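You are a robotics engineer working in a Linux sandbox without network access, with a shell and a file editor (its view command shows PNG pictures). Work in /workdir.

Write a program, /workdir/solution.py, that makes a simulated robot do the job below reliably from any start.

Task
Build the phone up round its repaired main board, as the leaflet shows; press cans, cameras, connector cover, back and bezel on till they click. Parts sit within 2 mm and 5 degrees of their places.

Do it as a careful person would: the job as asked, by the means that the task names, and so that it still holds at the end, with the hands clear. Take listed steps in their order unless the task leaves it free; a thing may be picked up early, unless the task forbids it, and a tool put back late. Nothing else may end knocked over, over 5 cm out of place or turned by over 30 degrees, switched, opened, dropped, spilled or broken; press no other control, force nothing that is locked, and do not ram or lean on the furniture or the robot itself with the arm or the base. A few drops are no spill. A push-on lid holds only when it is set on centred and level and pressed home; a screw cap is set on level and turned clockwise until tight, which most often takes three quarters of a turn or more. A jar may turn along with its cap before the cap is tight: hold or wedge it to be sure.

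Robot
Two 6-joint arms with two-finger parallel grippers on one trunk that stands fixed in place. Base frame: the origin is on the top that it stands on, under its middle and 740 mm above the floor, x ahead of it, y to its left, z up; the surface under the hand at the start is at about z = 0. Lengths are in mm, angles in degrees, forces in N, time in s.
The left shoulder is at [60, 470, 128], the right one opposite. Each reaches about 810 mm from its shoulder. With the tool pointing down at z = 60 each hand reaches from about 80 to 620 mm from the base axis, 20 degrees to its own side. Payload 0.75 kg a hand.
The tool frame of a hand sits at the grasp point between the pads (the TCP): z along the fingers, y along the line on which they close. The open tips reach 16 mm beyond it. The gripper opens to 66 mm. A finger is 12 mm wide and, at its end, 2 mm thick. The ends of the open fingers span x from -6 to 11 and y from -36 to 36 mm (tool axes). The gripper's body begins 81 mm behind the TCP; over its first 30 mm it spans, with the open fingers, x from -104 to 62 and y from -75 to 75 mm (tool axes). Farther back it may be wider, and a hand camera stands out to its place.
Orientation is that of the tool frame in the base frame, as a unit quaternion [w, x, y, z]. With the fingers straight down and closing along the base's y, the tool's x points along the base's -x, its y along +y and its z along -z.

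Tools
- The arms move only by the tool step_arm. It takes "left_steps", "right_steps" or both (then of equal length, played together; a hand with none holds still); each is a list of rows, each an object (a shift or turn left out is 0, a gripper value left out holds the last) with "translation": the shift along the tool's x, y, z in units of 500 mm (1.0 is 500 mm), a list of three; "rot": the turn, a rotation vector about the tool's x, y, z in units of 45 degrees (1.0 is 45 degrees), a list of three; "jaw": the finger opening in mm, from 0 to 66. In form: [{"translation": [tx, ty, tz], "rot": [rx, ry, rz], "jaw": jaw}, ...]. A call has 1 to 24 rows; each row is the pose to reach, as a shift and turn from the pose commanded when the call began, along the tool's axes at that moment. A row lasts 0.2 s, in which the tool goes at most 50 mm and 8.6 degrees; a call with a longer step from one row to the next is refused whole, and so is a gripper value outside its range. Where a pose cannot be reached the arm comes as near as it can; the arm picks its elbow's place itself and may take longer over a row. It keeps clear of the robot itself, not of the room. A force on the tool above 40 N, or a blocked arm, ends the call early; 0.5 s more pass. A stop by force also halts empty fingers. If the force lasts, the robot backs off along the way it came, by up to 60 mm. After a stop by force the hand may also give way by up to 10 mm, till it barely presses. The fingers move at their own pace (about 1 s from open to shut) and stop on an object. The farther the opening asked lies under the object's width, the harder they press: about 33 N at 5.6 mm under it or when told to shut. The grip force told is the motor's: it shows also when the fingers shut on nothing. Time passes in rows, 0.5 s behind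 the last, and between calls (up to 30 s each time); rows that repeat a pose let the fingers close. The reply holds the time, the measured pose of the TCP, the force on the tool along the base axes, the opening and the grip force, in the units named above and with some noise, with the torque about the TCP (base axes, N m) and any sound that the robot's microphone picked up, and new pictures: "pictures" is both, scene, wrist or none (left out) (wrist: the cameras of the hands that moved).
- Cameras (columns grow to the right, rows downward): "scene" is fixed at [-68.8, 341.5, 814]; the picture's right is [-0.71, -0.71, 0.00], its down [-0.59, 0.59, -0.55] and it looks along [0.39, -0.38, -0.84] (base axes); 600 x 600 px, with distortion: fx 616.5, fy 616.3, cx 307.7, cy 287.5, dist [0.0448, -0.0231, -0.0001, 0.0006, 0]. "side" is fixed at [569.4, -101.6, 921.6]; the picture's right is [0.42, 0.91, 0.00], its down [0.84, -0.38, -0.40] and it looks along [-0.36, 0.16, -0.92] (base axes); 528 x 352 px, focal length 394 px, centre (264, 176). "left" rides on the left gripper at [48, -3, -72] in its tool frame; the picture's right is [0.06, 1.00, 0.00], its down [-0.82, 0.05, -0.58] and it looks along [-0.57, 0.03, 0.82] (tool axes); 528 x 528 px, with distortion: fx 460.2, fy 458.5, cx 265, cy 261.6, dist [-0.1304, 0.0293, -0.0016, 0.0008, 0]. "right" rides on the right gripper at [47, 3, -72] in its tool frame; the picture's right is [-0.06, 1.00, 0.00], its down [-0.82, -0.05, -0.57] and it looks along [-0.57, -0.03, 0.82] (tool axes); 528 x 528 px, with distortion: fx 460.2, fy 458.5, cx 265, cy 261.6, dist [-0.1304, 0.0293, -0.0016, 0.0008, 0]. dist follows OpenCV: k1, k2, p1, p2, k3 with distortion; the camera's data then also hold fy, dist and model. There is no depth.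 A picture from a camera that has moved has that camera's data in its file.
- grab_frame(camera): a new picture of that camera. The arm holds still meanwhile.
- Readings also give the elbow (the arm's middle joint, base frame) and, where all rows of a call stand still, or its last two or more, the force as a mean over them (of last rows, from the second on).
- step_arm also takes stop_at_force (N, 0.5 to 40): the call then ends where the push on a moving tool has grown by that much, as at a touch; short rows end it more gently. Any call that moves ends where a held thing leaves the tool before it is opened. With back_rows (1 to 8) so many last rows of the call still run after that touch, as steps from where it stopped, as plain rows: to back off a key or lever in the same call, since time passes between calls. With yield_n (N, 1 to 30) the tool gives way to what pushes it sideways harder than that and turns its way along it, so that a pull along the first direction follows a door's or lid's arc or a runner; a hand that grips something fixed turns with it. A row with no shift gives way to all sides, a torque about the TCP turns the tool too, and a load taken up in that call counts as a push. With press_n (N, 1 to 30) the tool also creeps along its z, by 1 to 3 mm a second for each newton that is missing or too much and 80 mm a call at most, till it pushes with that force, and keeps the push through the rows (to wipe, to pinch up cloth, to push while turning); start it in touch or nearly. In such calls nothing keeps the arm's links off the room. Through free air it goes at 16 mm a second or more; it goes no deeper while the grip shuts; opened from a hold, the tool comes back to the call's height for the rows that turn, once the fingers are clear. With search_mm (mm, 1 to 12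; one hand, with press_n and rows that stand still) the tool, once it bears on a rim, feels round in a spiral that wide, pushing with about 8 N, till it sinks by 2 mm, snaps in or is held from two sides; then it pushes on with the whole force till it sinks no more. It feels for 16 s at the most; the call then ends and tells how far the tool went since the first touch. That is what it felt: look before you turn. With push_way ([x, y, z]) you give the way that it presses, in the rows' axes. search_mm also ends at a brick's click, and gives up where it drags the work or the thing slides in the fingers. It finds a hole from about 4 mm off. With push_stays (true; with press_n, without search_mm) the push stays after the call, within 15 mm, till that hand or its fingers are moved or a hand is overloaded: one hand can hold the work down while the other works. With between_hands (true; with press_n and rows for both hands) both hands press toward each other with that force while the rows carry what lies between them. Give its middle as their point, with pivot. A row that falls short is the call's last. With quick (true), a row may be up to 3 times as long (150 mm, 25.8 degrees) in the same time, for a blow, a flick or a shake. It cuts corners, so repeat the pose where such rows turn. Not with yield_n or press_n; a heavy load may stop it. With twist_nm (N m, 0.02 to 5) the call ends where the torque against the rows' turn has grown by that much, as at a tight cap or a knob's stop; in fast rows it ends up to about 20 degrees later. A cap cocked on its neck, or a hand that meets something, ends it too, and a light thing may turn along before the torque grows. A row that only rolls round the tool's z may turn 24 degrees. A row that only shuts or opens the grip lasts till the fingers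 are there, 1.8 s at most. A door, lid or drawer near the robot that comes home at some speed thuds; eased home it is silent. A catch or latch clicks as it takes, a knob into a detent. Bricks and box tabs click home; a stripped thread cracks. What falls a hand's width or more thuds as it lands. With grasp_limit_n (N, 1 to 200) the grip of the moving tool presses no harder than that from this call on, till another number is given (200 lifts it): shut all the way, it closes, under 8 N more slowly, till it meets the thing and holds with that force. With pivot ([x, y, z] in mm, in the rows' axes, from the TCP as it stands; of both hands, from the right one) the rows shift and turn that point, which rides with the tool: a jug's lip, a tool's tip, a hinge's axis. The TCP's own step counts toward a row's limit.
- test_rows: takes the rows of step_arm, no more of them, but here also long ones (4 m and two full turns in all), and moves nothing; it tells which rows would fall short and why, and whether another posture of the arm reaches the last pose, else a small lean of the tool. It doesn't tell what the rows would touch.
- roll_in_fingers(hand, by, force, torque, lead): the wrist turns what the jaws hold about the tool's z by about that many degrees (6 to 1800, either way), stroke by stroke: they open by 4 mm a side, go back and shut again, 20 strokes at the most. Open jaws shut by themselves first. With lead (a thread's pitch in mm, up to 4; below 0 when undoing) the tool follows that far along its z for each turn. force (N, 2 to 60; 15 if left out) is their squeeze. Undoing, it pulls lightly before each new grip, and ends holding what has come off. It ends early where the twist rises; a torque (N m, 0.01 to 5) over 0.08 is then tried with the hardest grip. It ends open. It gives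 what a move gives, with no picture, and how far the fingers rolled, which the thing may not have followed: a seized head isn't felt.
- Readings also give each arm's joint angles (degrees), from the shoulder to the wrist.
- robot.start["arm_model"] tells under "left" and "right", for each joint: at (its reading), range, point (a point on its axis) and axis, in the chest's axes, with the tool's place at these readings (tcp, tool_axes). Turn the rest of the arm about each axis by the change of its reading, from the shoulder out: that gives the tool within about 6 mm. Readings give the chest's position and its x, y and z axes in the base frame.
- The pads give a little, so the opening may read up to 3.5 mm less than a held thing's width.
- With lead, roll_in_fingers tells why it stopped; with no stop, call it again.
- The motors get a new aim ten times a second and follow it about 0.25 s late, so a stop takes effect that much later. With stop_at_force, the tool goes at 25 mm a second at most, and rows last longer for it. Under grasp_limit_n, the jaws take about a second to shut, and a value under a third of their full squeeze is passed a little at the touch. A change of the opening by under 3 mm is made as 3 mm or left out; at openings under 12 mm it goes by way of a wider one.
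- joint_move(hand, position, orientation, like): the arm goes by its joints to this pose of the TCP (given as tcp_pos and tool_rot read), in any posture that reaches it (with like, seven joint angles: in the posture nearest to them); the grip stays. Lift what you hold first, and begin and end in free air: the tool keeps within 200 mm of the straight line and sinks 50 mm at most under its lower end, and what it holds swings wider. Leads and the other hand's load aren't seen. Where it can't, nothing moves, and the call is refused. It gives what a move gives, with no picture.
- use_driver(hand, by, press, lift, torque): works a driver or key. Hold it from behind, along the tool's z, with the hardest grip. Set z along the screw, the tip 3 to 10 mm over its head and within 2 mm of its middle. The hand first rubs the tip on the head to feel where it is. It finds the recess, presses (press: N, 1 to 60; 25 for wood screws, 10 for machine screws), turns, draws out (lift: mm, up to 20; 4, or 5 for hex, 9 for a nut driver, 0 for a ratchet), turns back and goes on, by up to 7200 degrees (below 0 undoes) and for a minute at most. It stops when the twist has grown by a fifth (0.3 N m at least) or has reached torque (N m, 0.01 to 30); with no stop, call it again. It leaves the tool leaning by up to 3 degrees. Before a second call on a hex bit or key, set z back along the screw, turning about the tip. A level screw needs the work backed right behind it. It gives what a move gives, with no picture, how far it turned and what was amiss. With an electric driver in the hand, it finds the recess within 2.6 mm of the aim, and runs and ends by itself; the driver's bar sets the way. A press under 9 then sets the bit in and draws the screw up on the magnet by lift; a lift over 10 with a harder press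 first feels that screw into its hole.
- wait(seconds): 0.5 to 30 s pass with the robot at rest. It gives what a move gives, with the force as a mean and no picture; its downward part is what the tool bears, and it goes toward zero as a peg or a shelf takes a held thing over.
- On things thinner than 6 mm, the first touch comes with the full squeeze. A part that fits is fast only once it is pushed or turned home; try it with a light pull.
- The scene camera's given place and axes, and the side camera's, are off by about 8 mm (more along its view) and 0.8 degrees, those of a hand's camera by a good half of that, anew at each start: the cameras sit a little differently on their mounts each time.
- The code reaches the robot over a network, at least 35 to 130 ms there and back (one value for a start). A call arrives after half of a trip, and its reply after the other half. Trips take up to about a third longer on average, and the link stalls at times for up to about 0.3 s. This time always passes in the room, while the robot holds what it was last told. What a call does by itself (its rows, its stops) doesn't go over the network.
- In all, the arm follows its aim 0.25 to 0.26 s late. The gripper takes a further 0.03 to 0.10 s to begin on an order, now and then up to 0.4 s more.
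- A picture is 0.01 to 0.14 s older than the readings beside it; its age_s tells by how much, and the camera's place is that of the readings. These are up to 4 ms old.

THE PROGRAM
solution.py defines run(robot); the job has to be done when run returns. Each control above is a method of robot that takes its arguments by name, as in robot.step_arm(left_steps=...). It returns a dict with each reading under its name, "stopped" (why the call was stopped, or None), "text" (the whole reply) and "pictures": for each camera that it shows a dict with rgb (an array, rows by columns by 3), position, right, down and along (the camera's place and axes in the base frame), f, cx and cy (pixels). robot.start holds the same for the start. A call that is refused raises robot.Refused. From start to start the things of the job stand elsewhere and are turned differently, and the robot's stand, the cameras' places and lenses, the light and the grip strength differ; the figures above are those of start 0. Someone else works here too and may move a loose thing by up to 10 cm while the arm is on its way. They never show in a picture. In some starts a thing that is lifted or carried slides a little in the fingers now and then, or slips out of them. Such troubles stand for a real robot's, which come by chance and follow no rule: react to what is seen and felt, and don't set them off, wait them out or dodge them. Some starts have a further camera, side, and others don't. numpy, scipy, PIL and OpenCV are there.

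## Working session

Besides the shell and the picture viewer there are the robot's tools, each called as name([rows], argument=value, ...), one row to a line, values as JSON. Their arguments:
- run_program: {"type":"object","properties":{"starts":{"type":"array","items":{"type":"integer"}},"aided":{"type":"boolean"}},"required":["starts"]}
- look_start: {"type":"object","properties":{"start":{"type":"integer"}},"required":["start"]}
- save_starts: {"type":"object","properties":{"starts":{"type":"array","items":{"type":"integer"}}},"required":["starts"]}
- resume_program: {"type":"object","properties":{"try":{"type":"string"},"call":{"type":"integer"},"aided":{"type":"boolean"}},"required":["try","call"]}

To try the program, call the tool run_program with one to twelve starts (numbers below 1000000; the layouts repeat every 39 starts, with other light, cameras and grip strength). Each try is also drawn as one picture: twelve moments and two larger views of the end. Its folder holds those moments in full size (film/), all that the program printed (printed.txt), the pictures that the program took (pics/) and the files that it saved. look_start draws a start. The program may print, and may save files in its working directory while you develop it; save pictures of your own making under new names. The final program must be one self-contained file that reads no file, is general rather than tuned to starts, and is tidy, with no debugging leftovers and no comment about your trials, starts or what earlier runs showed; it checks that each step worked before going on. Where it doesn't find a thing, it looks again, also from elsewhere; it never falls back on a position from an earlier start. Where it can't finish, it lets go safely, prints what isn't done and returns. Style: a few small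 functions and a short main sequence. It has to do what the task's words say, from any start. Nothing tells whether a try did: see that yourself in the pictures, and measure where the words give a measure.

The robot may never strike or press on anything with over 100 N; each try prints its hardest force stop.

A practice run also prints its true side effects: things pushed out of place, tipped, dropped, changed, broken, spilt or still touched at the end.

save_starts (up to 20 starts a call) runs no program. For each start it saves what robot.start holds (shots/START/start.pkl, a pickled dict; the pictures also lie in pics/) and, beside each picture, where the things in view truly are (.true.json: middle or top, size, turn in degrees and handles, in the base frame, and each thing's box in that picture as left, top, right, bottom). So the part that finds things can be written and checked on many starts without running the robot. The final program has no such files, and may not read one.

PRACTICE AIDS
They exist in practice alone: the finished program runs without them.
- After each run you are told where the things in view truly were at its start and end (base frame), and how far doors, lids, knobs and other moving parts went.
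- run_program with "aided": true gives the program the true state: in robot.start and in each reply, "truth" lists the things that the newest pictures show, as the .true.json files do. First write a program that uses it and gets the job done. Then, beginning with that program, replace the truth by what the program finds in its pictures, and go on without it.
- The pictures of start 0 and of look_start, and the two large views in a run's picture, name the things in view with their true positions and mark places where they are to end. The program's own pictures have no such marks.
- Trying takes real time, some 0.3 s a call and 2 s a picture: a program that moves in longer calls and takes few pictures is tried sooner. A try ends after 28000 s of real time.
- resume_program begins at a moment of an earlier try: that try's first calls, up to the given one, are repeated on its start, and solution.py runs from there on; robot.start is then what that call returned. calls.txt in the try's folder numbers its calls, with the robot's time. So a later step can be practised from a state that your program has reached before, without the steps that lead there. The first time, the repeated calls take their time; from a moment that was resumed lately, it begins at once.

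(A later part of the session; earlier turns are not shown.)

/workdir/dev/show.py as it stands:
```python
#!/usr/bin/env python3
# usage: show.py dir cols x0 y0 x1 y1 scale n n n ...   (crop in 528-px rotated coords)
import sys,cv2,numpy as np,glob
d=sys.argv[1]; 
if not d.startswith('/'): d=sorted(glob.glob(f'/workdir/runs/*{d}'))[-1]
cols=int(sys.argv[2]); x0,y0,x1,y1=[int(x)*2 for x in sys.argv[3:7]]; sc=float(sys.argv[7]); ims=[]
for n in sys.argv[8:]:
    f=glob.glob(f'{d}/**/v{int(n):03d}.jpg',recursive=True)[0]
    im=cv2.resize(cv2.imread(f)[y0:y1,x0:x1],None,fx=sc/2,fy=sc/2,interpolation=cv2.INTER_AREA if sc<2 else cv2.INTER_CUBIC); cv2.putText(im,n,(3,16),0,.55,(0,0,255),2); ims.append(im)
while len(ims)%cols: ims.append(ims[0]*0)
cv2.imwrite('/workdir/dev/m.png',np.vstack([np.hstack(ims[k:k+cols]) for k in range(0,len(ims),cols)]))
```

```bash
cd /workdir; cat src/35_models.py src/40_kin.py src/50_arm.py
```

```text
# ---------------------------------------------------------------- the kit (mm; y runs to the phone's top)

TABLE, MAT, PINK, WHITE = (90, 115, 95), (200, 195, 180), (185, 112, 122), (232, 230, 222)
STEEL, SHINY, TIN, FLOOR = (140, 140, 142), (185, 183, 178), (140, 140, 135), (92, 96, 100)
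DARK, BLACK, GREY, LENS = (42, 42, 42), (22, 22, 22), (80, 80, 82), (30, 35, 65)
BLUE, NAVY, TEAL, CYAN = (45, 60, 175), (35, 58, 90), (40, 80, 88), (50, 138, 143)
GOLD, ORANGE, RED, GREEN = (190, 140, 40), (205, 125, 40), (200, 45, 50), (45, 95, 58)
BOTH = (-1, 1)


def box(w, h, top, colour, x=0, y=0, r=0):
    return x, y, w, h, r, top, colour


def disc(d, top, colour, x=0, y=0):
    return x, y, d, d, d / 2, top, colour


JIG = Body(0, [
    box(111.7, 195.7, 8, STEEL, r=8), box(51, 128, 22, BLACK),
    *[disc(7.2, 9.8, SHINY, 46 * u, 86 * v) for u in BOTH for v in BOTH],
    *[box(7, 13.5, 24.7, BLUE, 36.2 * u, y, .8) for u in BOTH for y in (62, -12)],
    *[box(35.5, 9.2, 26.2, BLUE, 0, 79.2 * v, .8) for v in BOTH]])
FRAME = Body(22.5, [
    box(63.5, 147.3, 31.4, TEAL, r=5.4), box(57.5, 141.3, 25.1, FLOOR, r=3.3),
    *[box(21.8, 9, 27.3, DARK, 18 * u, 66.2) for u in BOTH], box(57.5, 1.5, 27.3, DARK, y=61.9),
    *[box(57.5, 1.5, top, DARK, y=y) for y, top in ((20.8, 30.3), (-33.7, 30.2), (-50.5, 27.3))],
    *[box(1.4, 54.5, 30.3, DARK, 28.2 * u, -6.45) for u in BOTH], box(1.5, 20, 27.3, DARK, -5.25, -60.7),
    disc(14.3, 26.4, DARK, -17, -42.1), disc(10.5, 25.1, FLOOR, -17, -42.1),
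    box(22.6, 15.3, 27.7, SHINY, 16.3, -42.2)])
SHAPES = {
    "main board": [
        box(56.7, 38, 1.5, NAVY, r=2), box(7.1, 11.2, 4.7, GREY, 21.5, 12.5, .5),
        box(15, 15, 1.9, SHINY, -19, 8.9), box(13.2, 13.2, 1.6, NAVY, -19, 8.9),
        box(12.5, 12.5, 1.9, SHINY, -19, -8.1), box(10.7, 10.7, 1.6, NAVY, -19, -8.1),
        box(6.4, 2.2, 1.8, GOLD, -19, 8.9), box(5.1, 2.2, 1.8, GOLD, -19, -8.1),
        box(17.9, 20, 2.1, SHINY, 1, 5), box(15.6, 17.6, 2, DARK, 1, 5),
        box(9.9, 11.9, 2.1, SHINY, 20, -4), box(7.6, 9.6, 2, DARK, 20, -4),
        box(17.8, 4.9, 2.1, GOLD, 1, -13.5), box(15.6, 2.6, 2, DARK, 1, -13.5)],
    "large can": [box(19.9, 21.4, 2.4, TIN), *[disc(1, 2.4, DARK, 5 * u, 6 * v) for u in BOTH for v in BOTH]],
    "small can": [box(11.8, 13.3, 2.4, TIN), disc(1, 2.4, DARK)],
    "large camera": [box(12.4, 12.4, 3.6, DARK), box(12.4, 12.4, 3.8, TIN), disc(9.4, 4.1, DARK)],
    "small camera": [box(10, 10, 3.3, DARK), box(9.8, 9.8, 3.5, GOLD), disc(7.5, 3.9, DARK)],
    "connector cover": [box(20, 6.9, 2.2, ORANGE)],
    "coin motor": [disc(9.9, 3.5, TIN), disc(7.1, 3.6, RED)],
    "earpiece": [box(12.7, 6.8, 3.8, SHINY), box(9.5, 3.5, 3.9, DARK)],
    "charging board": [box(32.5, 18.7, .9, GREEN, r=2.2), box(8.5, 6.8, 3.5, SHINY, -11, -5.2, 1),
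                       box(11.1, 4, 1.2, DARK, 7, 4.1)],
    "loudspeaker": [box(21.9, 18.5, 4.7, DARK, r=2.8), box(15.1, 11.2, 4.9, TIN), box(11, 7, 5, GREY)],
    "battery": [box(53, 51.5, 4.1, WHITE, r=1.5), box(52.7, 7.7, 4.1, GOLD, y=21.6)],
    "coil plate": [box(53.7, 51.8, .7, DARK, r=1), disc(43.6, .9, ORANGE), disc(19.7, .9, DARK)],
    "SIM carrier": [box(23.2, 13, 1.4, TIN, -1, r=2), box(12.4, 9, 1.5, WHITE, -1), box(7.9, 6.3, 1.5, GOLD, -1.6),
                    box(2.4, 14.9, 2.2, TEAL, 11.3)],
    "back": [box(60.3, 144.4, 1, CYAN, r=5), disc(8.8, 1, DARK, -19, 50.3), disc(7, 1, DARK, -19, 33.3)],
    "bezel": [box(16.8, 32.9, 2.1, BLACK, r=2.6), disc(12.2, 2.4, TIN, y=8.5), disc(9.7, 2.4, LENS, y=8.5),
              disc(9, 2.4, TIN, y=-8.5), disc(6.5, 2.4, LENS, y=-8.5)]}
# Per hand: the width of its mat, and for each part its place on the mat and the size of its rest.
RESTS = {
    "left": (169.9, {
        "main board": (-35, -85, 41, 18), "earpiece": (48, 35, 7.8, 15.8), "coin motor": (45, -85, 15.9, 6.8),
        "loudspeaker": (-40, 90, 27.9, 9.9), "charging board": (30, 90, 39.9, 9.9),
        "large can": (-45, -20, 27.9, 10.8), "small can": (0, -20, 19.8, 7.9),
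        "connector cover": (48, -20, 8.8, 15.8), "large camera": (-45, 35, 17.8, 7.8),
        "small camera": (0, 35, 15.8, 6.8)}),
    "right": (189.9, {
        "back": (45, -30, 30, 100), "battery": (-50, -80, 31, 31), "coil plate": (-50, 0, 31, 31),
        "SIM carrier": (-62, 85, 14.8, 21.8), "bezel": (10, 90, 8.9, 39.8)})}
REST_TOP = 13
MATS = {side: Body(0, [box(width, 249.9, 5, MAT, r=6.3),
                       *[box(w, h, REST_TOP, PINK, x, y, .5) for x, y, w, h in rests.values()]])
        for side, (width, rests) in RESTS.items()}
BODIES = {name: Body(0, shapes) for name, shapes in SHAPES.items()}


# ---------------------------------------------------------------- the arms

UPPER_ARM, FOREARM, HAND, CRANK = 305.9, 300, 199.8, 11.3
WIDE = 66.
SIGN = {"left": -1, "right": 1}
FLANGE = turn("y", 90)
DOWN = turn("y", 180)
LOWEST, HIGHEST = np.array([-170, -60, 21, -170, 8, -170]), np.array([170, 68, 165, 170, 123, 170])
STIFFNESS = np.array([250, 265, 227, 60, 40, 25])  # N m a radian
OFFSETS = [(.2, .2, 1.2), (.2, .7, .2), (.2, 1.5, .2), (3, .2, .2), (.2, 2.5, .2), (.2, .2, 3)]


def links(side, q):
    s = SIGN[side]
    return [pose((60, -470 * s, 128), turn("z", s * q[0])), pose(rot=turn("y", q[1] + CRANK - 90)),
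            pose((UPPER_ARM, 0, 0), turn("y", q[2] - CRANK)), pose((FOREARM, 0, 0), turn("x", s * q[3])),
            pose(rot=turn("y", q[4])), pose((HAND, 0, 0), turn("x", s * q[5]) @ FLANGE)]


def forward(side, q):
    return np.linalg.multi_dot(links(side, q))


def backward(side, T):
    """The joint angles for a pose of the tool."""
    s = SIGN[side]
    wrist = carry(T, (0, 0, -HAND)) - (60, -470 * s, 128)
    span = min(norm(wrist), UPPER_ARM + FOREARM - .01)
    heading, bend, up = np.degrees([
        np.arctan2(wrist[1], wrist[0]),
        np.arccos((span ** 2 - UPPER_ARM ** 2 - FOREARM ** 2) / (2 * UPPER_ARM * FOREARM)),
        np.arcsin(unit(wrist)[2]) + np.arccos((UPPER_ARM ** 2 + span ** 2 - FOREARM ** 2) / (2 * UPPER_ARM * span))])
    hand = (turn("z", heading) @ turn("y", bend - up)).T @ T[:3, :3] @ FLANGE.T
    a, b, c = Rotation.from_matrix(hand).as_euler("XYX", degrees=True)
    return np.array([s * heading, 90 - CRANK - up, bend + CRANK, s * a, b, s * c])



def sag(q):
    """How far the arm's weight bends each joint."""
    upper, fore = np.sin(np.radians([q[1] + CRANK, q[1] + q[2]]))
    return np.array([0, 1.13 * upper + .8 * fore, .33 * fore, 0, .08, 0])


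def band(q):
    """How far each joint's friction lets it trail its aim."""
    return np.array([.14, .45 + .45 * sag(q)[1], .33, .17, .28, .16])


# A finger's outline near its tip, from the middle of the tip's edge: far side, tip, near side.
FINGER = np.array([[(-5.9, .2, -2.4), (-24.5, 5.4, -53)], [(3.4, 0, 0), (-3.4, -.1, 0)],
                   [(9.6, 12.25, -23.85), (5.3, 2.5, -1.9)]])
FINGER_HULL = np.array([(-5.6, -.6, .6), (5.5, -.6, .6), (5.5, 2.2, .6), (-30, 6, -64), (15.5, 23, -48),
                        (-30, 70, -64), (15.5, 70, -48)])
TIPS = pose((3, 0, 17.3))
FINE, IDLE = [0, 2, 4], [1, 3, 5]


class Arm:
    """Moves the fingertips to true poses, by a model of the arm that the pictures keep correcting."""

    def __init__(self, robot, world, side):
        self.robot, self.world, self.side = robot, world, side
        self.joints = [f"{side} joint {k}" for k in range(6)]
        self.tool, self.tips, self.camera = f"{side} tool", f"{side} tips", f"{side} camera"
        world.put(side, None, np.eye(4), (2, 2, 2, .3, .3, .3))
        for joint, parent, offset in zip(self.joints, [side] + self.joints, OFFSETS):
            world.put(joint, parent, np.eye(4), (1, 1, 1, *offset))
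        self.q, self.clicks = None, 0
        self.take(robot.start)
        self.aim, self.ordered, self.jaw = self.q, self.order(self.q), min(self.opening, WIDE)
        self.mount = inv(forward(side, self.q)) @ View(robot.start["pictures"][side]).given
        world.put(self.camera, self.tool, self.mount, (3.5, 3.5, 3.5, .4, .4, .4))
        world.put(self.tips, self.tool, TIPS, (1, .3, 1.5, .1, .2, .1))

    def note(self, tool):
        """Note a reading of the tool's pose."""
        q = backward(self.side, tool)
        moved, self.q = np.zeros(6) if self.q is None else np.abs(q - self.q), q
        for joint, link, offset, way in zip(self.joints, links(self.side, q), OFFSETS, moved):
            self.world.nominal[joint] = link
            self.world.loosen(joint, np.r_[0, 0, 0, np.greater(offset, .2) * .008 * way ** .5])
        self.world.put(self.tool, self.joints[-1], np.eye(4), (.1, .1, .1, .05, .05, .05))

    def take(self, reply):
        turned = Rotation.from_quat(reply[self.side + "_tool_rot"], scalar_first=True).as_matrix()
        self.note(pose(reply[self.side + "_tcp_pos"], turned))
        self.reply, self.opening = reply, reply[self.side + "_opening"]
        self.clicks += "click" in reply.get("text", "")

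    def picture(self):
        self.play([self.aim], pictures="wrist")
        return View(self.reply["pictures"][self.side])

    def see(self):
        """A picture from this hand, with the fingers blanked out."""
        view = self.picture()
        for hull in self.both(FINGER_HULL):
            uv = view.pixels(carry(self.world.at(self.tips, self.camera), hull))
            cv2.fillConvexPoly(view.clear, cv2.convexHull(uv.astype(np.int32)), 0)
        return view

    def both(self, points, opening=None):
        """Points of one finger, for both fingers."""
        moved = points + (0, (self.opening if opening is None else opening) / 2, 0)
        return np.array([moved, moved * (1, -1, 1)])

    def see_fingers(self):
        """Learn where the fingers are before the camera; they must stand against a light ground."""
        view, T = self.picture(), self.world.at(self.tips, self.camera)
        one, other = carry(T, self.both(FINGER))
        start, end = np.r_[one, other[:, ::-1]].transpose(1, 0, 2)
        points = np.linspace(start, end, 14).reshape(-1, 3)
        aside = view.aside(points, np.tile(end - start, (14, 1)))
        fit = Edges(view, T, points, aside, np.full(points.shape, 40.)).fit(T, self.world.doubt(self.tips, self.camera))
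        if fit.share > .55:
            self.world.correct(self.tips, self.camera, fit)
        return fit.share

    def reached(self, q):
        """Where the tips truly are at these joint readings."""
        T = self.world.at(self.side)
        for joint, link in zip(self.joints, links(self.side, q)):
            T = T @ link @ self.world.error[joint]
        return T @ self.world.at(self.tips, self.joints[-1])

    def angles(self, goal):
        """The joint readings at which the tips truly have this pose, or None if it is out of reach."""
        q = plain = backward(self.side, goal @ inv(TIPS))
        for _ in range(4):
            q = q + plain - backward(self.side, self.reached(q) @ inv(TIPS))
        good = (q > LOWEST).all() and (q < HIGHEST).all() and norm((self.reached(q) - goal)[:3, 3]) < .3
        return q if good else None

    def order(self, aim):
        """The pose to command for the joints to rest at these angles."""
        return forward(self.side, aim - sag(aim))

    def swing(self, goal):
        """Go to a pose through free air; this also fixes the pose from which later rows count."""
        self.aim = self.must_reach(goal)
        self.ordered = self.order(self.aim)
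        turned = Rotation.from_matrix(self.ordered[:3, :3]).as_quat(scalar_first=True)
        self.take(self.robot.joint_move(hand=self.side, position=list(self.ordered[:3, 3]), orientation=list(turned),
                                        like=list(np.insert(self.aim, 2, 0))))

    def play(self, path, **options):
        """Aim the joints at each set of angles in turn, a row for each."""
        while len(path):
            steps = [untwist(inv(self.ordered) @ self.order(q)) for q in path[:20]]
            rows = [{"translation": list(v[:3] / 500), "rot": list(v[3:] / 45), "jaw": float(self.jaw)} for v in steps]
            self.aim, path = path[:20][-1], path[20:]
            self.ordered = self.order(self.aim)
            self.take(self.robot.step_arm(**{self.side + "_steps": rows}, **options))
            if self.reply["stopped"]:
                self.aim, self.ordered = self.q + sag(self.q), forward(self.side, self.q)
                break

    def line(self, start, end, pace):
        """Joint angles from start to end, in rows of at most pace mm."""
        way = np.linspace(start, end, 9)
        steps = np.array([untwist(inv(forward(self.side, a)) @ forward(self.side, b)) for a, b in zip(way, way[1:])])
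        rows = 8 * max(norm(steps[:, :3], axis=1).max() / pace, norm(steps[:, 3:], axis=1).max() / 7.5)
        return list(np.linspace(start, end, int(rows) + 2)[1:])

    def must_reach(self, goal):
        q = self.angles(goal)
        if q is None:
            raise Trouble(f"the {self.side} hand cannot reach there")
        return q

    def lead(self, way, gain=6):
        """How far beyond its goal each joint is aimed, to get there against its friction."""
        return np.clip(gain * way, -.9 * band(self.q), .9 * band(self.q))

    def go(self, goal, pace=10, **options):
        """Move the tips to a pose nearby; they come to rest within a millimetre or two of it."""
        q = self.must_reach(goal)
        beyond = q + self.lead(q - self.q)
        self.play(self.line(self.aim, beyond, pace) + [beyond, q], **options)

    def settle(self, goal, across=.25, height=.4, spin=.4):
        """Ease the tips on to a pose close by. Keeping the commanded orientation keeps the wrist quiet."""
        def near(slack):
            miss = gap(self.world.at(self.tips), goal)
            return norm(miss[:2]) < across * slack and abs(miss[2]) < height * slack

        for _ in range(6):
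            miss = gap(self.world.at(self.tips), goal)
            if norm(miss[:3]) < 2.5 and abs(miss[5]) < spin:
                break
            self.go(goal, 5)
        rest, lever, even = self.aim, self.lever(), np.eye(6)[:, FINE]
        turns = lever[3:] @ (np.eye(6) - sag_slope(self.q))
        even[IDLE] = -solve(turns[:, IDLE], turns[:, FINE])
        for k in range(20):
            if near(1 + max(k - 8, 0) / 6):
                break
            miss = gap(self.world.at(self.tips), goal)[:3]
            miss[2] -= np.clip(miss[2], -height / 2, height / 2)
            need = np.zeros(6)
            need[FINE] = solve(lever[:3, FINE], miss)
            rest = rest + even @ (.6 * need[FINE])
            self.play([rest + even @ self.lead(need, 3)[FINE]] * 2)
        self.aim = rest
        return near(2)

    def push(self, force):
        """Bend the joints so that the tips, which touch something, push on it with this force."""
        torque = force @ self.lever()[:3] / 1000 * np.degrees(1)
        bend = np.degrees(torque / STIFFNESS)
        self.play(self.line(self.aim, self.q + bend + self.lead(bend, 1), 3) + [self.q + bend + self.lead(bend, 1)])

    def lever(self):
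        """How a degree of each joint moves the tips."""
        here = self.reached(self.q)
        return np.stack([gap(here, self.reached(self.q + e / 100)) * 100 for e in np.eye(6)], 1)

    def grip(self, jaw, rows=3, **options):
        self.jaw = min(jaw, WIDE)
        self.play([self.aim] * rows, **options)


def sag_slope(q):
    return np.stack([sag(q + e) - sag(q) for e in np.eye(6)], 1)


def gap(here, there):
    """The shift and the turn from one pose to another, in the base's axes."""
    return np.r_[(there - here)[:3, 3], untwist(there @ inv(here))[3:]]
```

```bash
cd /workdir; cat src/60_bench.py src/70_parts.py dev/log.py dev/e14.py
```

```text
# ---------------------------------------------------------------- the bench

PARKED = {side: pose((250, -380 * sign, 200), DOWN) for side, sign in SIGN.items()}
SEEN = .45  # the share of a thing's edges that must meet the picture


def facing(yaw, pitch=0):
    """Fingers down, turned about the vertical and leaning about the line on which they close."""
    return turn("z", yaw) @ turn("y", pitch) @ DOWN


class Bench:
    """The arms and all that is known of the things before them."""

    def __init__(self, robot):
        self.robot, self.world, self.bodies = robot, World(), {}
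        self.arms = {side: Arm(robot, self.world, side) for side in SIGN}
        self.add("jig", JIG, None, np.eye(4), np.zeros(6))
        self.add("frame", FRAME, "jig", np.eye(4), (.4, .4, .1, .1, .1, .3))
        for side, (_, rests) in RESTS.items():
            self.add(side + " mat", MATS[side], None, np.eye(4), np.zeros(6))
            for name, rest in rests.items():
                self.add(name, BODIES[name], side + " mat", flat(*rest[:2], REST_TOP), (.7, .7, .1, .3, .3, 1.5))

    def add(self, name, body, parent, T, spread):
        self.bodies[name] = body
        self.world.put(name, parent, T, spread)

    def upon(self, name):
        """This thing and all that it carries."""
        return [other for other in self.bodies if name in dict(self.world.chain(other))]

    def fit(self, view, arm, name, T=None, doubt=None):
        scene = {other: (body, self.world.at(other, arm.camera)) for other, body in self.bodies.items()}
        if T is None:
            T, doubt = scene[name][1], self.world.doubt(name, arm.camera)
        scene.update({other: (self.bodies[other], T @ self.world.at(other, name)) for other in self.upon(name)})
        return view.edges(self.bodies[name], T, scene.values()).fit(T, doubt)

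    def look(self, arm, *names, view=None):
        """Correct the poses of these things by a picture. Gives the share of the last one's edges that met."""
        view = view or arm.see()
        for name in names:
            fit = self.fit(view, arm, name)
            if fit.share > SEEN:
                self.world.correct(name, arm.camera, fit)
        return fit.share

    def pattern(self, name, scale, margin, ground):
        return plan_of([(self.bodies[other], self.world.at(other, name)) for other in self.upon(name)],
                       scale, margin, ground)

    def overlook(self):
        """Rough places of the jig and the mats, from the scene camera."""
        view = View(self.robot.grab_frame(camera="scene")["pictures"]["scene"])
        for name, height in ("jig", 22), ("left mat", 10), ("right mat", 10):
            found = view.spot(view.given, self.pattern(name, 3, 5, TABLE), 3, (300, 0, height), 330)[0][1]
            self.world.put(name, None, found @ flat(z=-height), (40, 40, .3, .05, .05, 10))

    def vantage(self, arm, point, distance, yaws):
        """Poses of the tips, in reach, from which the camera looks at a point."""
        for yaw in yaws:
            for pitch in 10, 0, -10, -20:
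                rot = facing(yaw, pitch)
                goal = pose(point - rot @ (np.array([-.33, 0, .94]) * distance - (-45, 0, 89)), rot)
                if arm.angles(goal) is not None:
                    yield goal
                    break

    def survey(self, arm, name, height):
        """Find the jig or a mat with a hand's camera, from its rough place on."""
        ahead = 55 * SIGN[arm.side]
        for goal in self.vantage(arm, self.world.at(name)[:3, 3], 260, (ahead, ahead / 3, ahead * 1.6)):
            arm.swing(goal)
            view, camera = arm.see(), self.world.at(arm.camera)
            middle = self.world.at(name)[:3, 3] + (0, 0, height)
            for _, found in view.spot(camera, self.pattern(name, 3, 5, TABLE), 3, middle, 90)[:3]:
                T = inv(camera) @ found @ flat(z=-height)
                for spread in (5, 5, 10, 3, 3, 3), (1, 1, 2, 1, 1, 1):
                    fit = self.fit(view, arm, name, T, np.diag(np.square(spread)))
                    T = fit.pose
                if fit.share > SEEN:
                    self.world.put(name, None, flat(*found[:2, 3], 0, yaw_of(found)), (40, 40, .3, .05, .05, 10))
                    self.world.correct(name, arm.camera, fit)
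                    return
        raise Trouble(f"the {name} was not found")


# ---------------------------------------------------------------- picking and placing


@dataclass
class Part:
    name: str
    host: str
    seat: tuple  # where its underside belongs on the host
    across: bool  # the fingers close along its x, else along its y
    low: float  # the fingertips' lowest corner, above its underside
    clicks: bool = False
    hold: tuple = (0, 0)

    @property
    def side(self):
        return "left" if self.name in RESTS["left"][1] else "right"

    @property
    def width(self):
        return SHAPES[self.name][0][2 if self.across else 3]

    def grip(self, yaw, pitch):
        """The tips' pose on the part, with the middle of what they touch at its hold."""
        rot = facing(yaw, pitch)
        downhill = rot[:, 0] * (-1 if rot[2, 0] > 0 else 1)
        touch = min(10, (SHAPES[self.name][0][5] - self.low) / (1e-6 - downhill[2]))
        return pose((*(self.hold - downhill[:2] * (5 - touch / 2)), self.low - 5 * downhill[2]), rot)


PARTS = [
    Part("main board", "frame", (0, 41.3, 25.1), False, -1),
    Part("large can", "main board", (1, 5, 1.5), False, .7, True),
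    Part("small can", "main board", (20, -4, 1.5), False, .7, True),
    Part("large camera", "main board", (-19, 8.9, 1.6), False, 1.4, True),
    Part("small camera", "main board", (-19, -8.1, 1.6), False, 1.4, True),
    Part("connector cover", "main board", (1, -13.5, 1.5), True, .6, True),
    Part("coin motor", "frame", (-17, -42.1, 25.1), False, 1.5),
    Part("earpiece", "frame", (0, 66.8, 25.1), True, 2, hold=(0, -1)),
    Part("charging board", "frame", (12.1, -61, 25.1), False, -1),
    Part("loudspeaker", "frame", (-17.4, -61, 25.1), False, 2.5),
    Part("battery", "frame", (0, -6.4, 25.1), False, 2),
    Part("coil plate", "battery", (0, 0, 4.1), False, -1),
    Part("SIM carrier", "frame", (20, -42.2, 25.4), False, 0, hold=(11, 0)),
    Part("back", "frame", (0, 0, 30.8), True, -.7, True),
    Part("bezel", "back", (-19, 41.8, 1), True, .5, True)]
CRUISE = 75
FINGER_SKIN = np.array([(x, y, -h) for h in (0, .7, 1.5, 3, 5, 8)
                        for x in np.linspace(-5.3 - .37 * h, 5.2 + .2 * h, 12)
                        for y in np.linspace(.1 * h - .2, 1.9 + .445 * h, 4)])


def above(T, height):
    return flat(z=height) @ T


def headroom(bench, arm, tips, openings, held):
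    """How far this pose of the tips must be raised for the fingers to clear everything."""
    points = carry(tips, np.vstack([arm.both(FINGER_SKIN, opening).reshape(-1, 3) for opening in openings]))
    need = -points[:, 2].min()
    for name, body in bench.bodies.items():
        if name != held:
            local = carry(inv(bench.world.at(name)), points)
            need = max(need, (body.tops[body.at(local[:, :2])] - local[:, 2]).max())
    return need


def choose_grip(bench, arm, part):
    """The most upright grip with which the arm reaches both the part and its seat."""
    ends = bench.world.at(part.name), bench.world.at(part.host) @ pose(part.seat)
    yaw = 90 if part.across else 90 + 90 * SIGN[arm.side]
    for pitch in 0, -4, -8, -12, -16, -20, -24, -28, -32:
        grip = part.grip(yaw, pitch)
        reach = [arm.angles(above(end @ grip, height)) for end in ends for height in (0, 35)]
        if all(q is not None and q[2] > 33 for q in reach):
            return grip
    raise Trouble(f"the {part.name} is out of reach")


def travel(arm, goal):
    """Up, across and down to a pose."""
    here = arm.world.at(arm.tips)
    if here[2, 3] < CRUISE - 15:
        arm.go(above(here, CRUISE - 10 - here[2, 3]), 20)
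    arm.swing(above(goal, max(CRUISE - goal[2, 3], 0)))
    arm.go(goal, 20)


def pick(bench, arm, part):
    world, mat = bench.world, arm.side + " mat"
    grip = choose_grip(bench, arm, part)
    arm.jaw = min(part.width + 9, WIDE)
    travel(arm, above(world.at(part.name) @ grip, 30))
    world.loosen(part.name, (1.5, 1.5, 0, 0, 0, 2.5))
    if not bench.look(arm, mat, part.name) > SEEN:
        raise Trouble(f"the {part.name} is not where it was")
    arm.go(above(world.at(part.name) @ grip, 7))
    bench.look(arm, mat, part.name)
    arm.settle(world.at(part.name) @ grip, .6, .4, 1)
    bench.look(arm, mat, part.name)
    arm.settle(world.at(part.name) @ grip, .4, .25, 1)
    arm.grip(0, 6, grasp_limit_n=10)
    world.loosen(part.name, (.6, .6, .05, .3, .3, 1.5))
    bench.look(arm, mat, part.name)
    world.move(part.name, arm.tips, (.1, .1, .1, .5, .5, .3))
    arm.go(above(world.at(arm.tips), 30), 8)
    bench.look(arm, mat, part.name)


def place(bench, arm, part):
    world = bench.world
    sights = [name for name, _ in world.chain(part.host)[1:]] + [part.name]

    def goal(height=0):
        return above(world.at(part.host) @ pose(part.seat) @ world.at(arm.tips, part.name), height)
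    loose = part.width + 1.5
    drop = max(headroom(bench, arm, goal(), (part.width, loose), part.name) + .4, 1.2)
    travel(arm, goal(drop + 28))
    for name in sights[1:-1]:
        world.loosen(name, (.2, .2, 0, 0, 0, .2))
    bench.look(arm, *sights)
    arm.go(goal(drop + 8))
    bench.look(arm, *sights)
    arm.settle(goal(drop + 1), .6, 1)
    bench.look(arm, *sights)
    arm.settle(goal(drop))
    bench.look(arm, *sights)
    arm.settle(goal(drop))
    print(part.name, "drop %.1f" % drop, "miss", gap(world.at(arm.tips), goal(drop)), end=" ")
    arm.grip(loose)
    world.put(part.name, part.host, pose(part.seat), (.7, .7, .5, 1.5, 1.5, 2))
    arm.go(above(world.at(arm.tips), 25), 8)
    arm.grip(WIDE)
    for name in sights[1:-1]:
        world.loosen(name, (.2, .2, 0, 0, 0, .2))
    print("share %.2f" % bench.look(arm, *sights), end=" ")
    print("sits", untwist(inv(pose(part.seat)) @ world.at(part.name, part.host)))


def press(bench, arm, part):
    world = bench.world
    rot = world.at(arm.tips)[:3, :3]
    corner = rot[:, 0] * (-5 if rot[2, 0] > 0 else 5) * min(abs(rot[2, 0]) * 20, 1)
    top = carry(world.at(part.name), (0, 0, BODIES[part.name].tops.max()))
    touch, heard = pose(top - corner, rot), arm.clicks
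    arm.jaw = 0
    arm.go(above(touch, 7))
    arm.settle(above(touch, 1), .5, .6, 2)
    arm.go(above(touch, -1))
    for force in 6, 12, 18, 24, 30:
        arm.push(np.array([0, 0, -force]))
        print("   push", force, gap(touch, world.at(arm.tips))[:3], arm.reply[arm.side + "_force"])
        if arm.clicks > heard or arm.reply["stopped"]:
            break
    arm.push(np.zeros(3))
    arm.go(above(touch, 25), 8)
    arm.grip(WIDE)
    sights = [name for name, _ in world.chain(part.name)[1:]]
    for name in sights[1:]:
        world.loosen(name, (.3, .3, .3 * (name == part.name), 0, 0, .5))
    print("   pressed: share %.2f" % bench.look(arm, *sights), untwist(inv(pose(part.seat)) @ world.at(part.name, part.host)))



import pickle, time, os, copy
np.set_printoptions(precision=2,suppress=True,linewidth=200)
LOG=[]; SHOTS=[0]
def dump(): pickle.dump(LOG, open('log.pkl','wb'))
def _draw(view,edges,fit,tag):
    if not hasattr(view,'canvas'):
        view.canvas=cv2.resize(np.clip(255*(view.rgb.clip(0)/255.)**0.65,0,255).astype(np.uint8),None,fx=2,fy=2,interpolation=cv2.INTER_CUBIC); SHOTS[0]+=1; view.no=SHOTS[0]
    if len(edges.points)>1:
        uv,n,_=edges.project(fit.pose); d,w=edges.offsets(uv,n,2.5)
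        for p,dd,ww in zip(uv,d,w):
            q=tuple(np.round((p+.5)*2-.5).astype(int)); col=(0,255,0) if ww>.1 and abs(dd)<.6 else (255,255,0) if ww>.1 and abs(dd)<1.2 else (255,0,0)
            cv2.rectangle(view.canvas,q,(q[0]+1,q[1]+1),col,-1)
    cv2.imwrite('v%03d.jpg'%view.no,view.canvas[::-1,::-1,::-1],[1,88])
_efit=Edges.fit; TAG=['']
def _fit(self,T,doubt):
    t=time.process_time(); f=_efit(self,T,doubt); t=time.process_time()-t
    _draw(self.view,self,f,TAG[0])
    print('  v%03d %-16s n%4d share %.2f'%(self.view.no,TAG[0],len(self.points),f.share),f.move,'sd',np.sqrt(np.diag(doubt))[[0,1,2,5]],'%.1fs'%t); TAG[0]='fingers'
    return f
Edges.fit=_fit
_bfit=Bench.fit
def _bf(self,view,arm,name,*a):
    TAG[0]=name; return _bfit(self,view,arm,name,*a)
Bench.fit=_bf
_settle=Arm.settle
def _st(self,goal,*a,**k):
    t=self.reply['clock']; m0=gap(self.world.at(self.tips),goal); r=_settle(self,goal,*a,**k)
    print('  settle',r,'%.0fs'%(self.reply['clock']-t),m0,'->',gap(self.world.at(self.tips),goal)); return r
Arm.settle=_st
_take=Arm.take; CALLS=[0]
def _tk(self,reply):
    _take(self,reply)
    known=('clock','left','right','chest')
    extra=[l for l in reply.get('text','').split('\n') if not l.startswith(known)]
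    if extra or reply.get('stopped'): print('  !! t=%.1f'%reply['clock'],reply.get('stopped'),extra)
    if hasattr(self,'aim'): LOG.append(dict(t=reply['clock'],side=self.side,q=self.q,aim=self.aim,tips=self.world.at(self.tips),F=reply[self.side+'_force'],o=self.opening,gf=reply[self.side+'_gripper_force']))
Arm.take=_tk
def keep(b,tag):
    r=b.robot; b.robot=None
    for a in b.arms.values(): a.robot=None
    pickle.dump((b.world.__dict__,{s:{k:v for k,v in a.__dict__.items() if k!='world'} for s,a in b.arms.items()}),open(f'state_{tag}.pkl','wb'))
    b.robot=r
    for a in b.arms.values(): a.robot=r
    print('== kept',tag,'at t=',max(a.reply['clock'] for a in b.arms.values()))
def quiet(run):
    import io,contextlib,traceback
    def go(robot):
        buf=open('full.txt','w')
        with contextlib.redirect_stdout(buf):
            try: run(robot)
            except Exception: traceback.print_exc(file=buf)
        buf.close(); dump()
        print(''.join(l for l in open('full.txt') if not l.startswith(('  v','  settle','=='))))
    return go
@quiet
def run(robot):
    b=Bench(robot); world=b.world; A=b.arms['left']; B=b.arms['right']
    for a in b.arms.values(): a.swing(PARKED[a.side])
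    b.overlook()
    b.survey(A,'left mat',10)
    A.see_fingers(); A.grip(30); A.see_fingers(); A.jaw=66
    b.survey(A,'jig',22)
    b.look(A,'jig','frame')
    for part in PARTS[:10]:
        keep(b,part.name)
        try:
            pick(b,A,part); print(part.name,'held',A.opening,A.reply['left_gripper_force'],untwist(world.at(A.tips,part.name))[:3],'tilt %.0f'%(180-tilt_of(world.at(A.tips))))
            place(b,A,part)
            if part.clicks: press(b,A,part)
        except Trouble as e: print('TROUBLE',e)
```

```bash
cd /workdir; for s in 1 3; do echo "=== $s"; grep -v -e '^  v' -e '^  settle' runs/021_start$s/full.txt | grep -v "None \['stops so far[^']*'\]" | cut -c1-260; done
```

```text
=== 1
== kept main board at t= 16.7
main board held 37.6 9.6 [-0.31 -0.1  -0.92] tilt 0
main board drop 6.6 miss [-0.18  0.14 -0.23  0.34  0.01 -0.04]   v015 jig              n 184 share 0.91 [ 0.04  0.19 -0.01  0.06  0.02  0.  ] sd [0.19 0.17 0.22 0.07] 0.0s
share 0.81 sits [ 0.01  0.3  -0.16 -0.19 -0.24  0.02]
== kept large can at t= 65.1
large can held 21.4 9.5 [ 0.29 -0.13  0.99] tilt 0
large can drop 1.2 miss [-0.1   0.15 -0.36  0.12  0.14  0.14]   v025 jig              n 166 share 0.92 [-0.02 -0.14 -0.02 -0.01  0.02  0.  ] sd [0.19 0.16 0.2  0.08] 0.0s
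share 0.58 sits [-0.32 -0.3  -0.06  0.25  0.36 -0.78]
   push 6 [ 0.83  0.16 -0.04] [8.1, -11.8, 9.7]
   push 12 [ 0.82  0.26 -0.54] [9.0, -14.0, 18.3]
  !! t=132.1 None ['heard: snap']
   push 18 [ 0.97  0.23 -1.01] [3.6, -9.3, 20.5]
  !! t=133.5 stopped in row 5 (left hand): the force on the tool passed its limit at 40 N (the readings are from after the stop); the commanded pose is now the measured one ['stops so far: 1, the hardest at 40 N', 'stopped in row 5 (left hand): the force on th
   push 24 [ 0.37  0.07 -0.53] [3.7, -5.0, 2.0]
   pressed: share 0.57 [-0.38 -0.29  0.02  0.16  0.52 -0.91]
== kept small can at t= 140.5
small can held 13.7 10.2 [-0.35 -0.35  0.54] tilt 0
share 0.50 sits [ 0.35  0.71  0.04  0.23  0.07 -2.31]
   push 6 [ 0.37 -0.26 -0.46] [-11.2, 19.6, 2.5]
   push 12 [ 0.17 -0.27 -0.86] [-6.3, 9.4, 10.7]
   push 18 [-0.11 -0.21 -1.16] [-4.8, 7.4, 16.4]
  !! t=219.3 stopped in row 5 (left hand): the force on the tool passed its limit at 40 N (the readings are from after the stop); the commanded pose is now the measured one ['heard: snap', 'stops so far: 2, the hardest at 40 N', 'stopped in row 5 (left hand): 
   push 24 [-0.78 -0.42 -1.17] [0.5, -2.7, 1.6]
   pressed: share 0.52 [ 0.41  0.34 -0.04  0.2   0.2  -2.84]
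== kept large camera at t= 225.8
large camera held 11.9 8.4 [ 0.02 -0.06  1.32] tilt 0
share 0.51 sits [ 0.01  0.17  0.1  -0.12 -0.43  0.25]
   push 6 [ 0.22 -0.21 -0.36] [13.5, -17.8, 12.8]
   push 12 [ 0.2   0.39 -0.66] [7.4, -10.9, 17.5]
  !! t=293.3 None ['heard: snap', 'stops so far: 2, the hardest at 40 N']
   push 18 [-0.48  0.73 -1.16] [8.6, -14.2, 21.3]
   push 24 [-0.59  0.82 -1.26] [13.1, -19.9, 30.1]
  !! t=295.7 stopped in row 2 (left hand): the force on the tool passed its limit at 40 N (the readings are from after the stop); the commanded pose is now the measured one ['stops so far: 3, the hardest at 40 N', 'stopped in row 2 (left hand): the force on th
   push 30 [-0.9   0.52 -0.7 ] [3.7, -7.2, 3.9]
   pressed: share 0.54 [-0.27 -0.    0.08 -0.12 -0.51  0.04]
== kept small camera at t= 302.2
small camera held 9.2 15.3 [-0.13 -0.06  1.24] tilt 0
share 0.66 sits [ 0.02 -0.31  0.07  0.04 -0.22 -0.23]
   push 6 [0.54 0.01 0.03] [4.0, -3.8, 8.1]
  !! t=357.8 None ['heard: snap', 'stops so far: 3, the hardest at 40 N']
   push 12 [ 0.45 -0.04 -1.17] [10.3, -14.5, 17.8]
   push 18 [ 0.4   0.13 -1.34] [7.3, -12.1, 22.4]
   push 24 [ 0.31  0.19 -1.44] [7.0, -10.6, 26.5]
  !! t=361.9 stopped in row 3 (left hand): the force on the tool passed its limit at 40 N (the readings are from after the stop); the commanded pose is now the measured one ['stops so far: 4, the hardest at 40 N', 'stopped in row 3 (left hand): the force on th
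   push 30 [ 0.13 -0.01 -0.84] [4.3, -6.7, 2.4]
   pressed: share 0.69 [-0.03 -0.03  0.07  0.06 -0.52 -0.18]
== kept connector cover at t= 368.6
connector cover held 19.6 8.2 [-0.36  0.04  0.64] tilt 0
share 0.61 sits [ 0.23  0.28  0.11 -0.01  0.12 -0.45]
   push 6 [-0.13  1.61 -0.12] [-3.1, 5.0, 3.4]
  !! t=441.3 None ['heard: snap', 'stops so far: 4, the hardest at 40 N']
   push 12 [-0.28  1.7  -1.34] [6.9, -10.5, 15.6]
   push 18 [-0.14  1.77 -1.55] [11.8, -18.6, 24.3]
  !! t=444.5 stopped in row 5 (left hand): the force on the tool passed its limit at 40 N (the readings are from after the stop); the commanded pose is now the measured one ['stops so far: 5, the hardest at 40 N', 'stopped in row 5 (left hand): the force on th
   push 24 [-0.42  1.53 -1.06] [2.5, -4.7, 3.6]
   pressed: share 0.64 [ 0.05  0.41  0.01 -0.03  0.13 -0.31]
== kept coin motor at t= 451.1
coin motor held 8.6 14.5 [-0.64 -0.11  1.2 ] tilt 1
share 0.65 sits [-0.26 -0.06 -0.04  0.   -0.01 -0.  ]
== kept earpiece at t= 495.9
earpiece held 12.6 8.6 [ 0.06 -1.04  2.03] tilt 0
share 0.94 sits [-0.14 -0.    0.09 -0.02 -0.15  0.12]
== kept charging board at t= 552.3
charging board held 18.0 9.8 [-0.59 -0.03 -0.78] tilt 0
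share 0.57 sits [-0.19  0.11 -0.06  0.47  0.36 -0.48]
== kept loudspeaker at t= 599.9
loudspeaker held 18.0 9.7 [-0.04 -0.01  2.91] tilt 0
share 0.78 sits [-0.27 -0.05 -0.05  0.11 -0.49 -0.37]
=== 3
== kept main board at t= 16.9
main board held 37.7 8.2 [ 0.18 -0.12 -0.2 ] tilt 8
main board drop 6.6 miss [ 0.08 -0.18 -0.28 -0.04  0.15 -0.25]   v015 jig              n 163 share 0.93 [-0.09 -0.1  -0.07  0.01  0.04 -0.02] sd [0.22 0.17 0.22 0.09] 0.0s
share 0.81 sits [-0.24  0.05 -0.17 -0.04 -0.27 -0.28]
== kept large can at t= 63.3
TROUBLE the large can is not where it was
== kept small can at t= 69.2
TROUBLE the small can is not where it was
== kept large camera at t= 73.8
large camera held 11.9 9.8 [-0.44 -0.03  1.6 ] tilt 4
large camera drop 1.2 miss [-0.06  0.04 -0.32  0.41  0.46 -0.11]   v027 jig              n 312 share 0.75 [-0.06 -0.1   0.02 -0.01  0.01  0.  ] sd [0.2  0.17 0.22 0.07] 0.0s
share 0.67 sits [ 0.09  0.43  0.03 -0.13  0.37  0.26]
   push 6 [-0.14  0.66  0.3 ] [13.1, -22.0, 12.9]
  !! t=134.1 None ['heard: snap']
   push 12 [-0.44  1.35 -0.3 ] [-3.7, 4.2, 11.1]
   push 18 [-0.59  1.49 -0.39] [2.1, -3.2, 18.1]
  !! t=136.9 stopped in row 4 (left hand): the force on the tool passed its limit at 40 N (the readings are from after the stop); the commanded pose is now the measured one ['stops so far: 1, the hardest at 40 N', 'stopped in row 4 (left hand): the force on th
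   push 24 [-0.15  1.76  0.02] [2.4, -3.0, 0.9]
   pressed: share 0.53 [-0.25  0.38  0.08 -0.14  0.22 -0.05]
== kept small camera at t= 143.6
small camera held 9.3 9.0 [ 0.08 -0.04  1.71] tilt 4
share 0.76 sits [ 0.39  0.53  0.09  0.02  0.19 -0.52]
   push 6 [-0.58  0.87  0.06] [11.4, -21.4, 12.1]
   push 12 [-0.85  0.94 -0.03] [0.5, -1.3, 13.9]
  !! t=226.5 None ['heard: snap', 'stops so far: 1, the hardest at 40 N']
   push 18 [-1.16  0.93 -0.63] [2.8, -6.3, 16.8]
  !! t=228.1 stopped in row 5 (left hand): the force on the tool passed its limit at 40 N (the readings are from after the stop); the commanded pose is now the measured one ['stops so far: 2, the hardest at 40 N', 'stopped in row 5 (left hand): the force on th
   push 24 [-1.35  0.58 -0.42] [1.9, -4.2, 1.8]
   pressed: share 0.66 [ 0.02  0.21 -0.03  0.09  0.26 -0.56]
== kept connector cover at t= 235.2
connector cover held 19.6 10.1 [-0.17  1.03  1.44] tilt 12
share 0.70 sits [-0.24  0.32  0.22 -0.03 -0.19  0.6 ]
   push 6 [-1.01  1.46  0.49] [-2.5, 8.2, 4.2]
   push 12 [-2.21  2.51 -0.33] [-1.5, 4.9, 10.7]
   push 18 [-2.38  2.65 -0.62] [6.6, -12.5, 19.7]
  !! t=295.6 stopped in row 5 (left hand): the force on the tool passed its limit at 40 N (the readings are from after the stop); the commanded pose is now the measured one ['stops so far: 3, the hardest at 40 N', 'stopped in row 5 (left hand): the force on th
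   push 24 [-2.58  2.72  0.09] [-3.2, 6.4, 1.2]
   pressed: share 0.54 [-0.31  0.01  0.32 -0.07 -0.12  0.44]
== kept coin motor at t= 302.6
coin motor held 8.6 18.8 [0.61 0.9  1.79] tilt 0
share 0.69 sits [-0.42  0.42 -0.15 -0.14  0.34  0.  ]
== kept earpiece at t= 345.1
earpiece held 12.5 8.6 [0.02 1.5  3.68] tilt 20
  !! t=370.4 stopped (left hand): the held thing left the tool; the commanded pose is now the measured one ['stops so far: 3, the hardest at 40 N', 'stopped (left hand): the held thing left the tool; the commanded pose is now the measured one']
share 0.20 sits [-0.  0.  0.  0. -0. -0.]
== kept charging board at t= 438.4
charging board held 18.1 8.2 [-0.5  -0.01 -0.88] tilt 0
share 0.41 sits [-0.  0.  0. -0. -0. -0.]
== kept loudspeaker at t= 493.4
loudspeaker held 18.0 8.9 [-0.19 -0.04  1.99] tilt 1
share 0.70 sits [ 0.1   0.14 -0.12 -0.13  0.06  0.01]
```

```bash
cd /workdir; grep -n -e '^  v' -e '^==' runs/021_start3/full.txt | sed -n 30,60p | cut -c1-170; python3 dev/show.py 021_start3 2 100 100 950 950 0.7 16 17 18 19
```

```text
35:  v014 frame            n 187 share 0.57 [ 0.    0.02 -0.03 -0.01 -0.01 -0.  ] sd [0.13 0.09 0.17 0.08] 0.0s
36:  v014 main board       n1192 share 0.55 [ 0.    0.   -0.01  0.01  0.02  0.  ] sd [0.07 0.02 0.1  0.09] 0.0s
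39:  v015 frame            n 374 share 0.69 [ 0.12 -0.04  0.03  0.01  0.   -0.02] sd [0.24 0.22 0.16 0.21] 0.0s
40:  v015 main board       n1314 share 0.81 [-0.24  0.06 -0.17 -0.04 -0.28 -0.28] sd [0.7  0.7  0.51 2.  ] 0.1s
42:== kept large can at t= 63.3
43:  v016 left mat         n 311 share 0.64 [ 0.33 -0.12 -0.14 -0.03  0.02 -0.01] sd [0.66 0.89 0.69 0.1 ] 0.0s
44:  v016 large can        n 137 share 0.26 [-1.45  0.84 -0.01 -0.    0.   -0.27] sd [1.66 1.66 0.21 2.92] 0.1s
46:== kept small can at t= 69.2
47:  v017 left mat         n 202 share 0.75 [-0.02  0.19  0.02  0.02 -0.    0.  ] sd [0.34 0.48 0.33 0.09] 0.0s
48:  v017 small can        n  71 share 0.27 [-4.46  1.15 -0.   -0.01 -0.01  0.93] sd [1.66 1.66 0.19 2.92] 0.1s
50:== kept large camera at t= 73.8
51:  v018 left mat         n 237 share 0.80 [ 0.17 -0.04  0.17  0.02 -0.03 -0.03] sd [0.44 0.42 0.35 0.1 ] 0.0s
52:  v018 large camera     n 107 share 0.89 [ 0.01 -0.12  0.01  0.01 -0.    0.39] sd [1.66 1.66 0.18 2.92] 0.1s
53:  v019 left mat         n 198 share 0.82 [ 0.15 -0.02  0.04 -0.   -0.    0.01] sd [0.19 0.21 0.22 0.08] 0.0s
54:  v019 large camera     n 108 share 0.90 [ 0.01  0.    0.02  0.01 -0.02 -0.05] sd [0.12 0.12 0.17 0.86] 0.0s
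56:  v020 left mat         n 195 share 0.76 [-0.06 -0.13 -0.04  0.    0.02 -0.04] sd [0.16 0.18 0.19 0.07] 0.0s
57:  v020 large camera     n 118 share 0.92 [-0.03  0.01  0.02  0.01 -0.04 -0.08] sd [0.11 0.09 0.15 0.59] 0.0s
59:  v021 left mat         n 189 share 0.79 [-0.01 -0.02 -0.03  0.    0.02 -0.01] sd [0.14 0.15 0.16 0.07] 0.0s
60:  v021 large camera     n  80 share 0.93 [ 0.3   0.09 -0.01  0.02 -0.08 -0.2 ] sd [0.61 0.61 0.15 1.56] 0.0s
61:  v022 left mat         n 273 share 0.75 [-0.17 -0.07 -0.12 -0.01  0.03  0.  ] sd [0.17 0.19 0.19 0.07] 0.0s
62:  v022 large camera     n  80 share 0.84 [ 0.02  0.   -0.02  0.04 -0.11 -0.09] sd [0.14 0.12 0.18 0.92] 0.0s
64:  v023 jig              n 217 share 0.73 [ 0.03  0.2   0.13  0.03 -0.01  0.04] sd [0.52 0.49 0.8  0.1 ] 0.0s
65:  v023 frame            n 203 share 0.56 [-0.04  0.02 -0.04 -0.   -0.01 -0.01] sd [0.25 0.23 0.23 0.23] 0.0s
66:  v023 main board       n 722 share 0.79 [ 0.02 -0.03 -0.03 -0.01 -0.1   0.06] sd [0.28 0.22 0.34 0.3 ] 0.0s
67:  v023 large camera     n  80 share 0.60 [-0.02 -0.   -0.01  0.01 -0.05 -0.07] sd [0.11 0.06 0.16 0.73] 0.0s
68:  v024 jig              n 153 share 0.67 [ 0.04  0.09  0.11  0.02 -0.01 -0.03] sd [0.21 0.19 0.24 0.08] 0.0s
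69:  v024 frame            n 148 share 0.49 [-0.01  0.02 -0.05  0.   -0.01 -0.02] sd [0.14 0.11 0.19 0.13] 0.0s
70:  v024 main board       n 471 share 0.80 [ 0.02  0.02 -0.05 -0.07  0.04 -0.06] sd [0.17 0.1  0.27 0.2 ] 0.0s
71:  v024 large camera     n  80 share 0.52 [-0.01 -0.   -0.02 -0.   -0.03  0.03] sd [0.11 0.06 0.16 0.68] 0.0s
73:  v025 jig              n 118 share 0.67 [-0.07  0.04  0.01  0.    0.01  0.01] sd [0.19 0.16 0.22 0.08] 0.0s
74:  v025 frame            n 114 share 0.47 [ 0.04  0.02  0.03 -0.01 -0.02  0.03] sd [0.13 0.1  0.19 0.11] 0.0s
```

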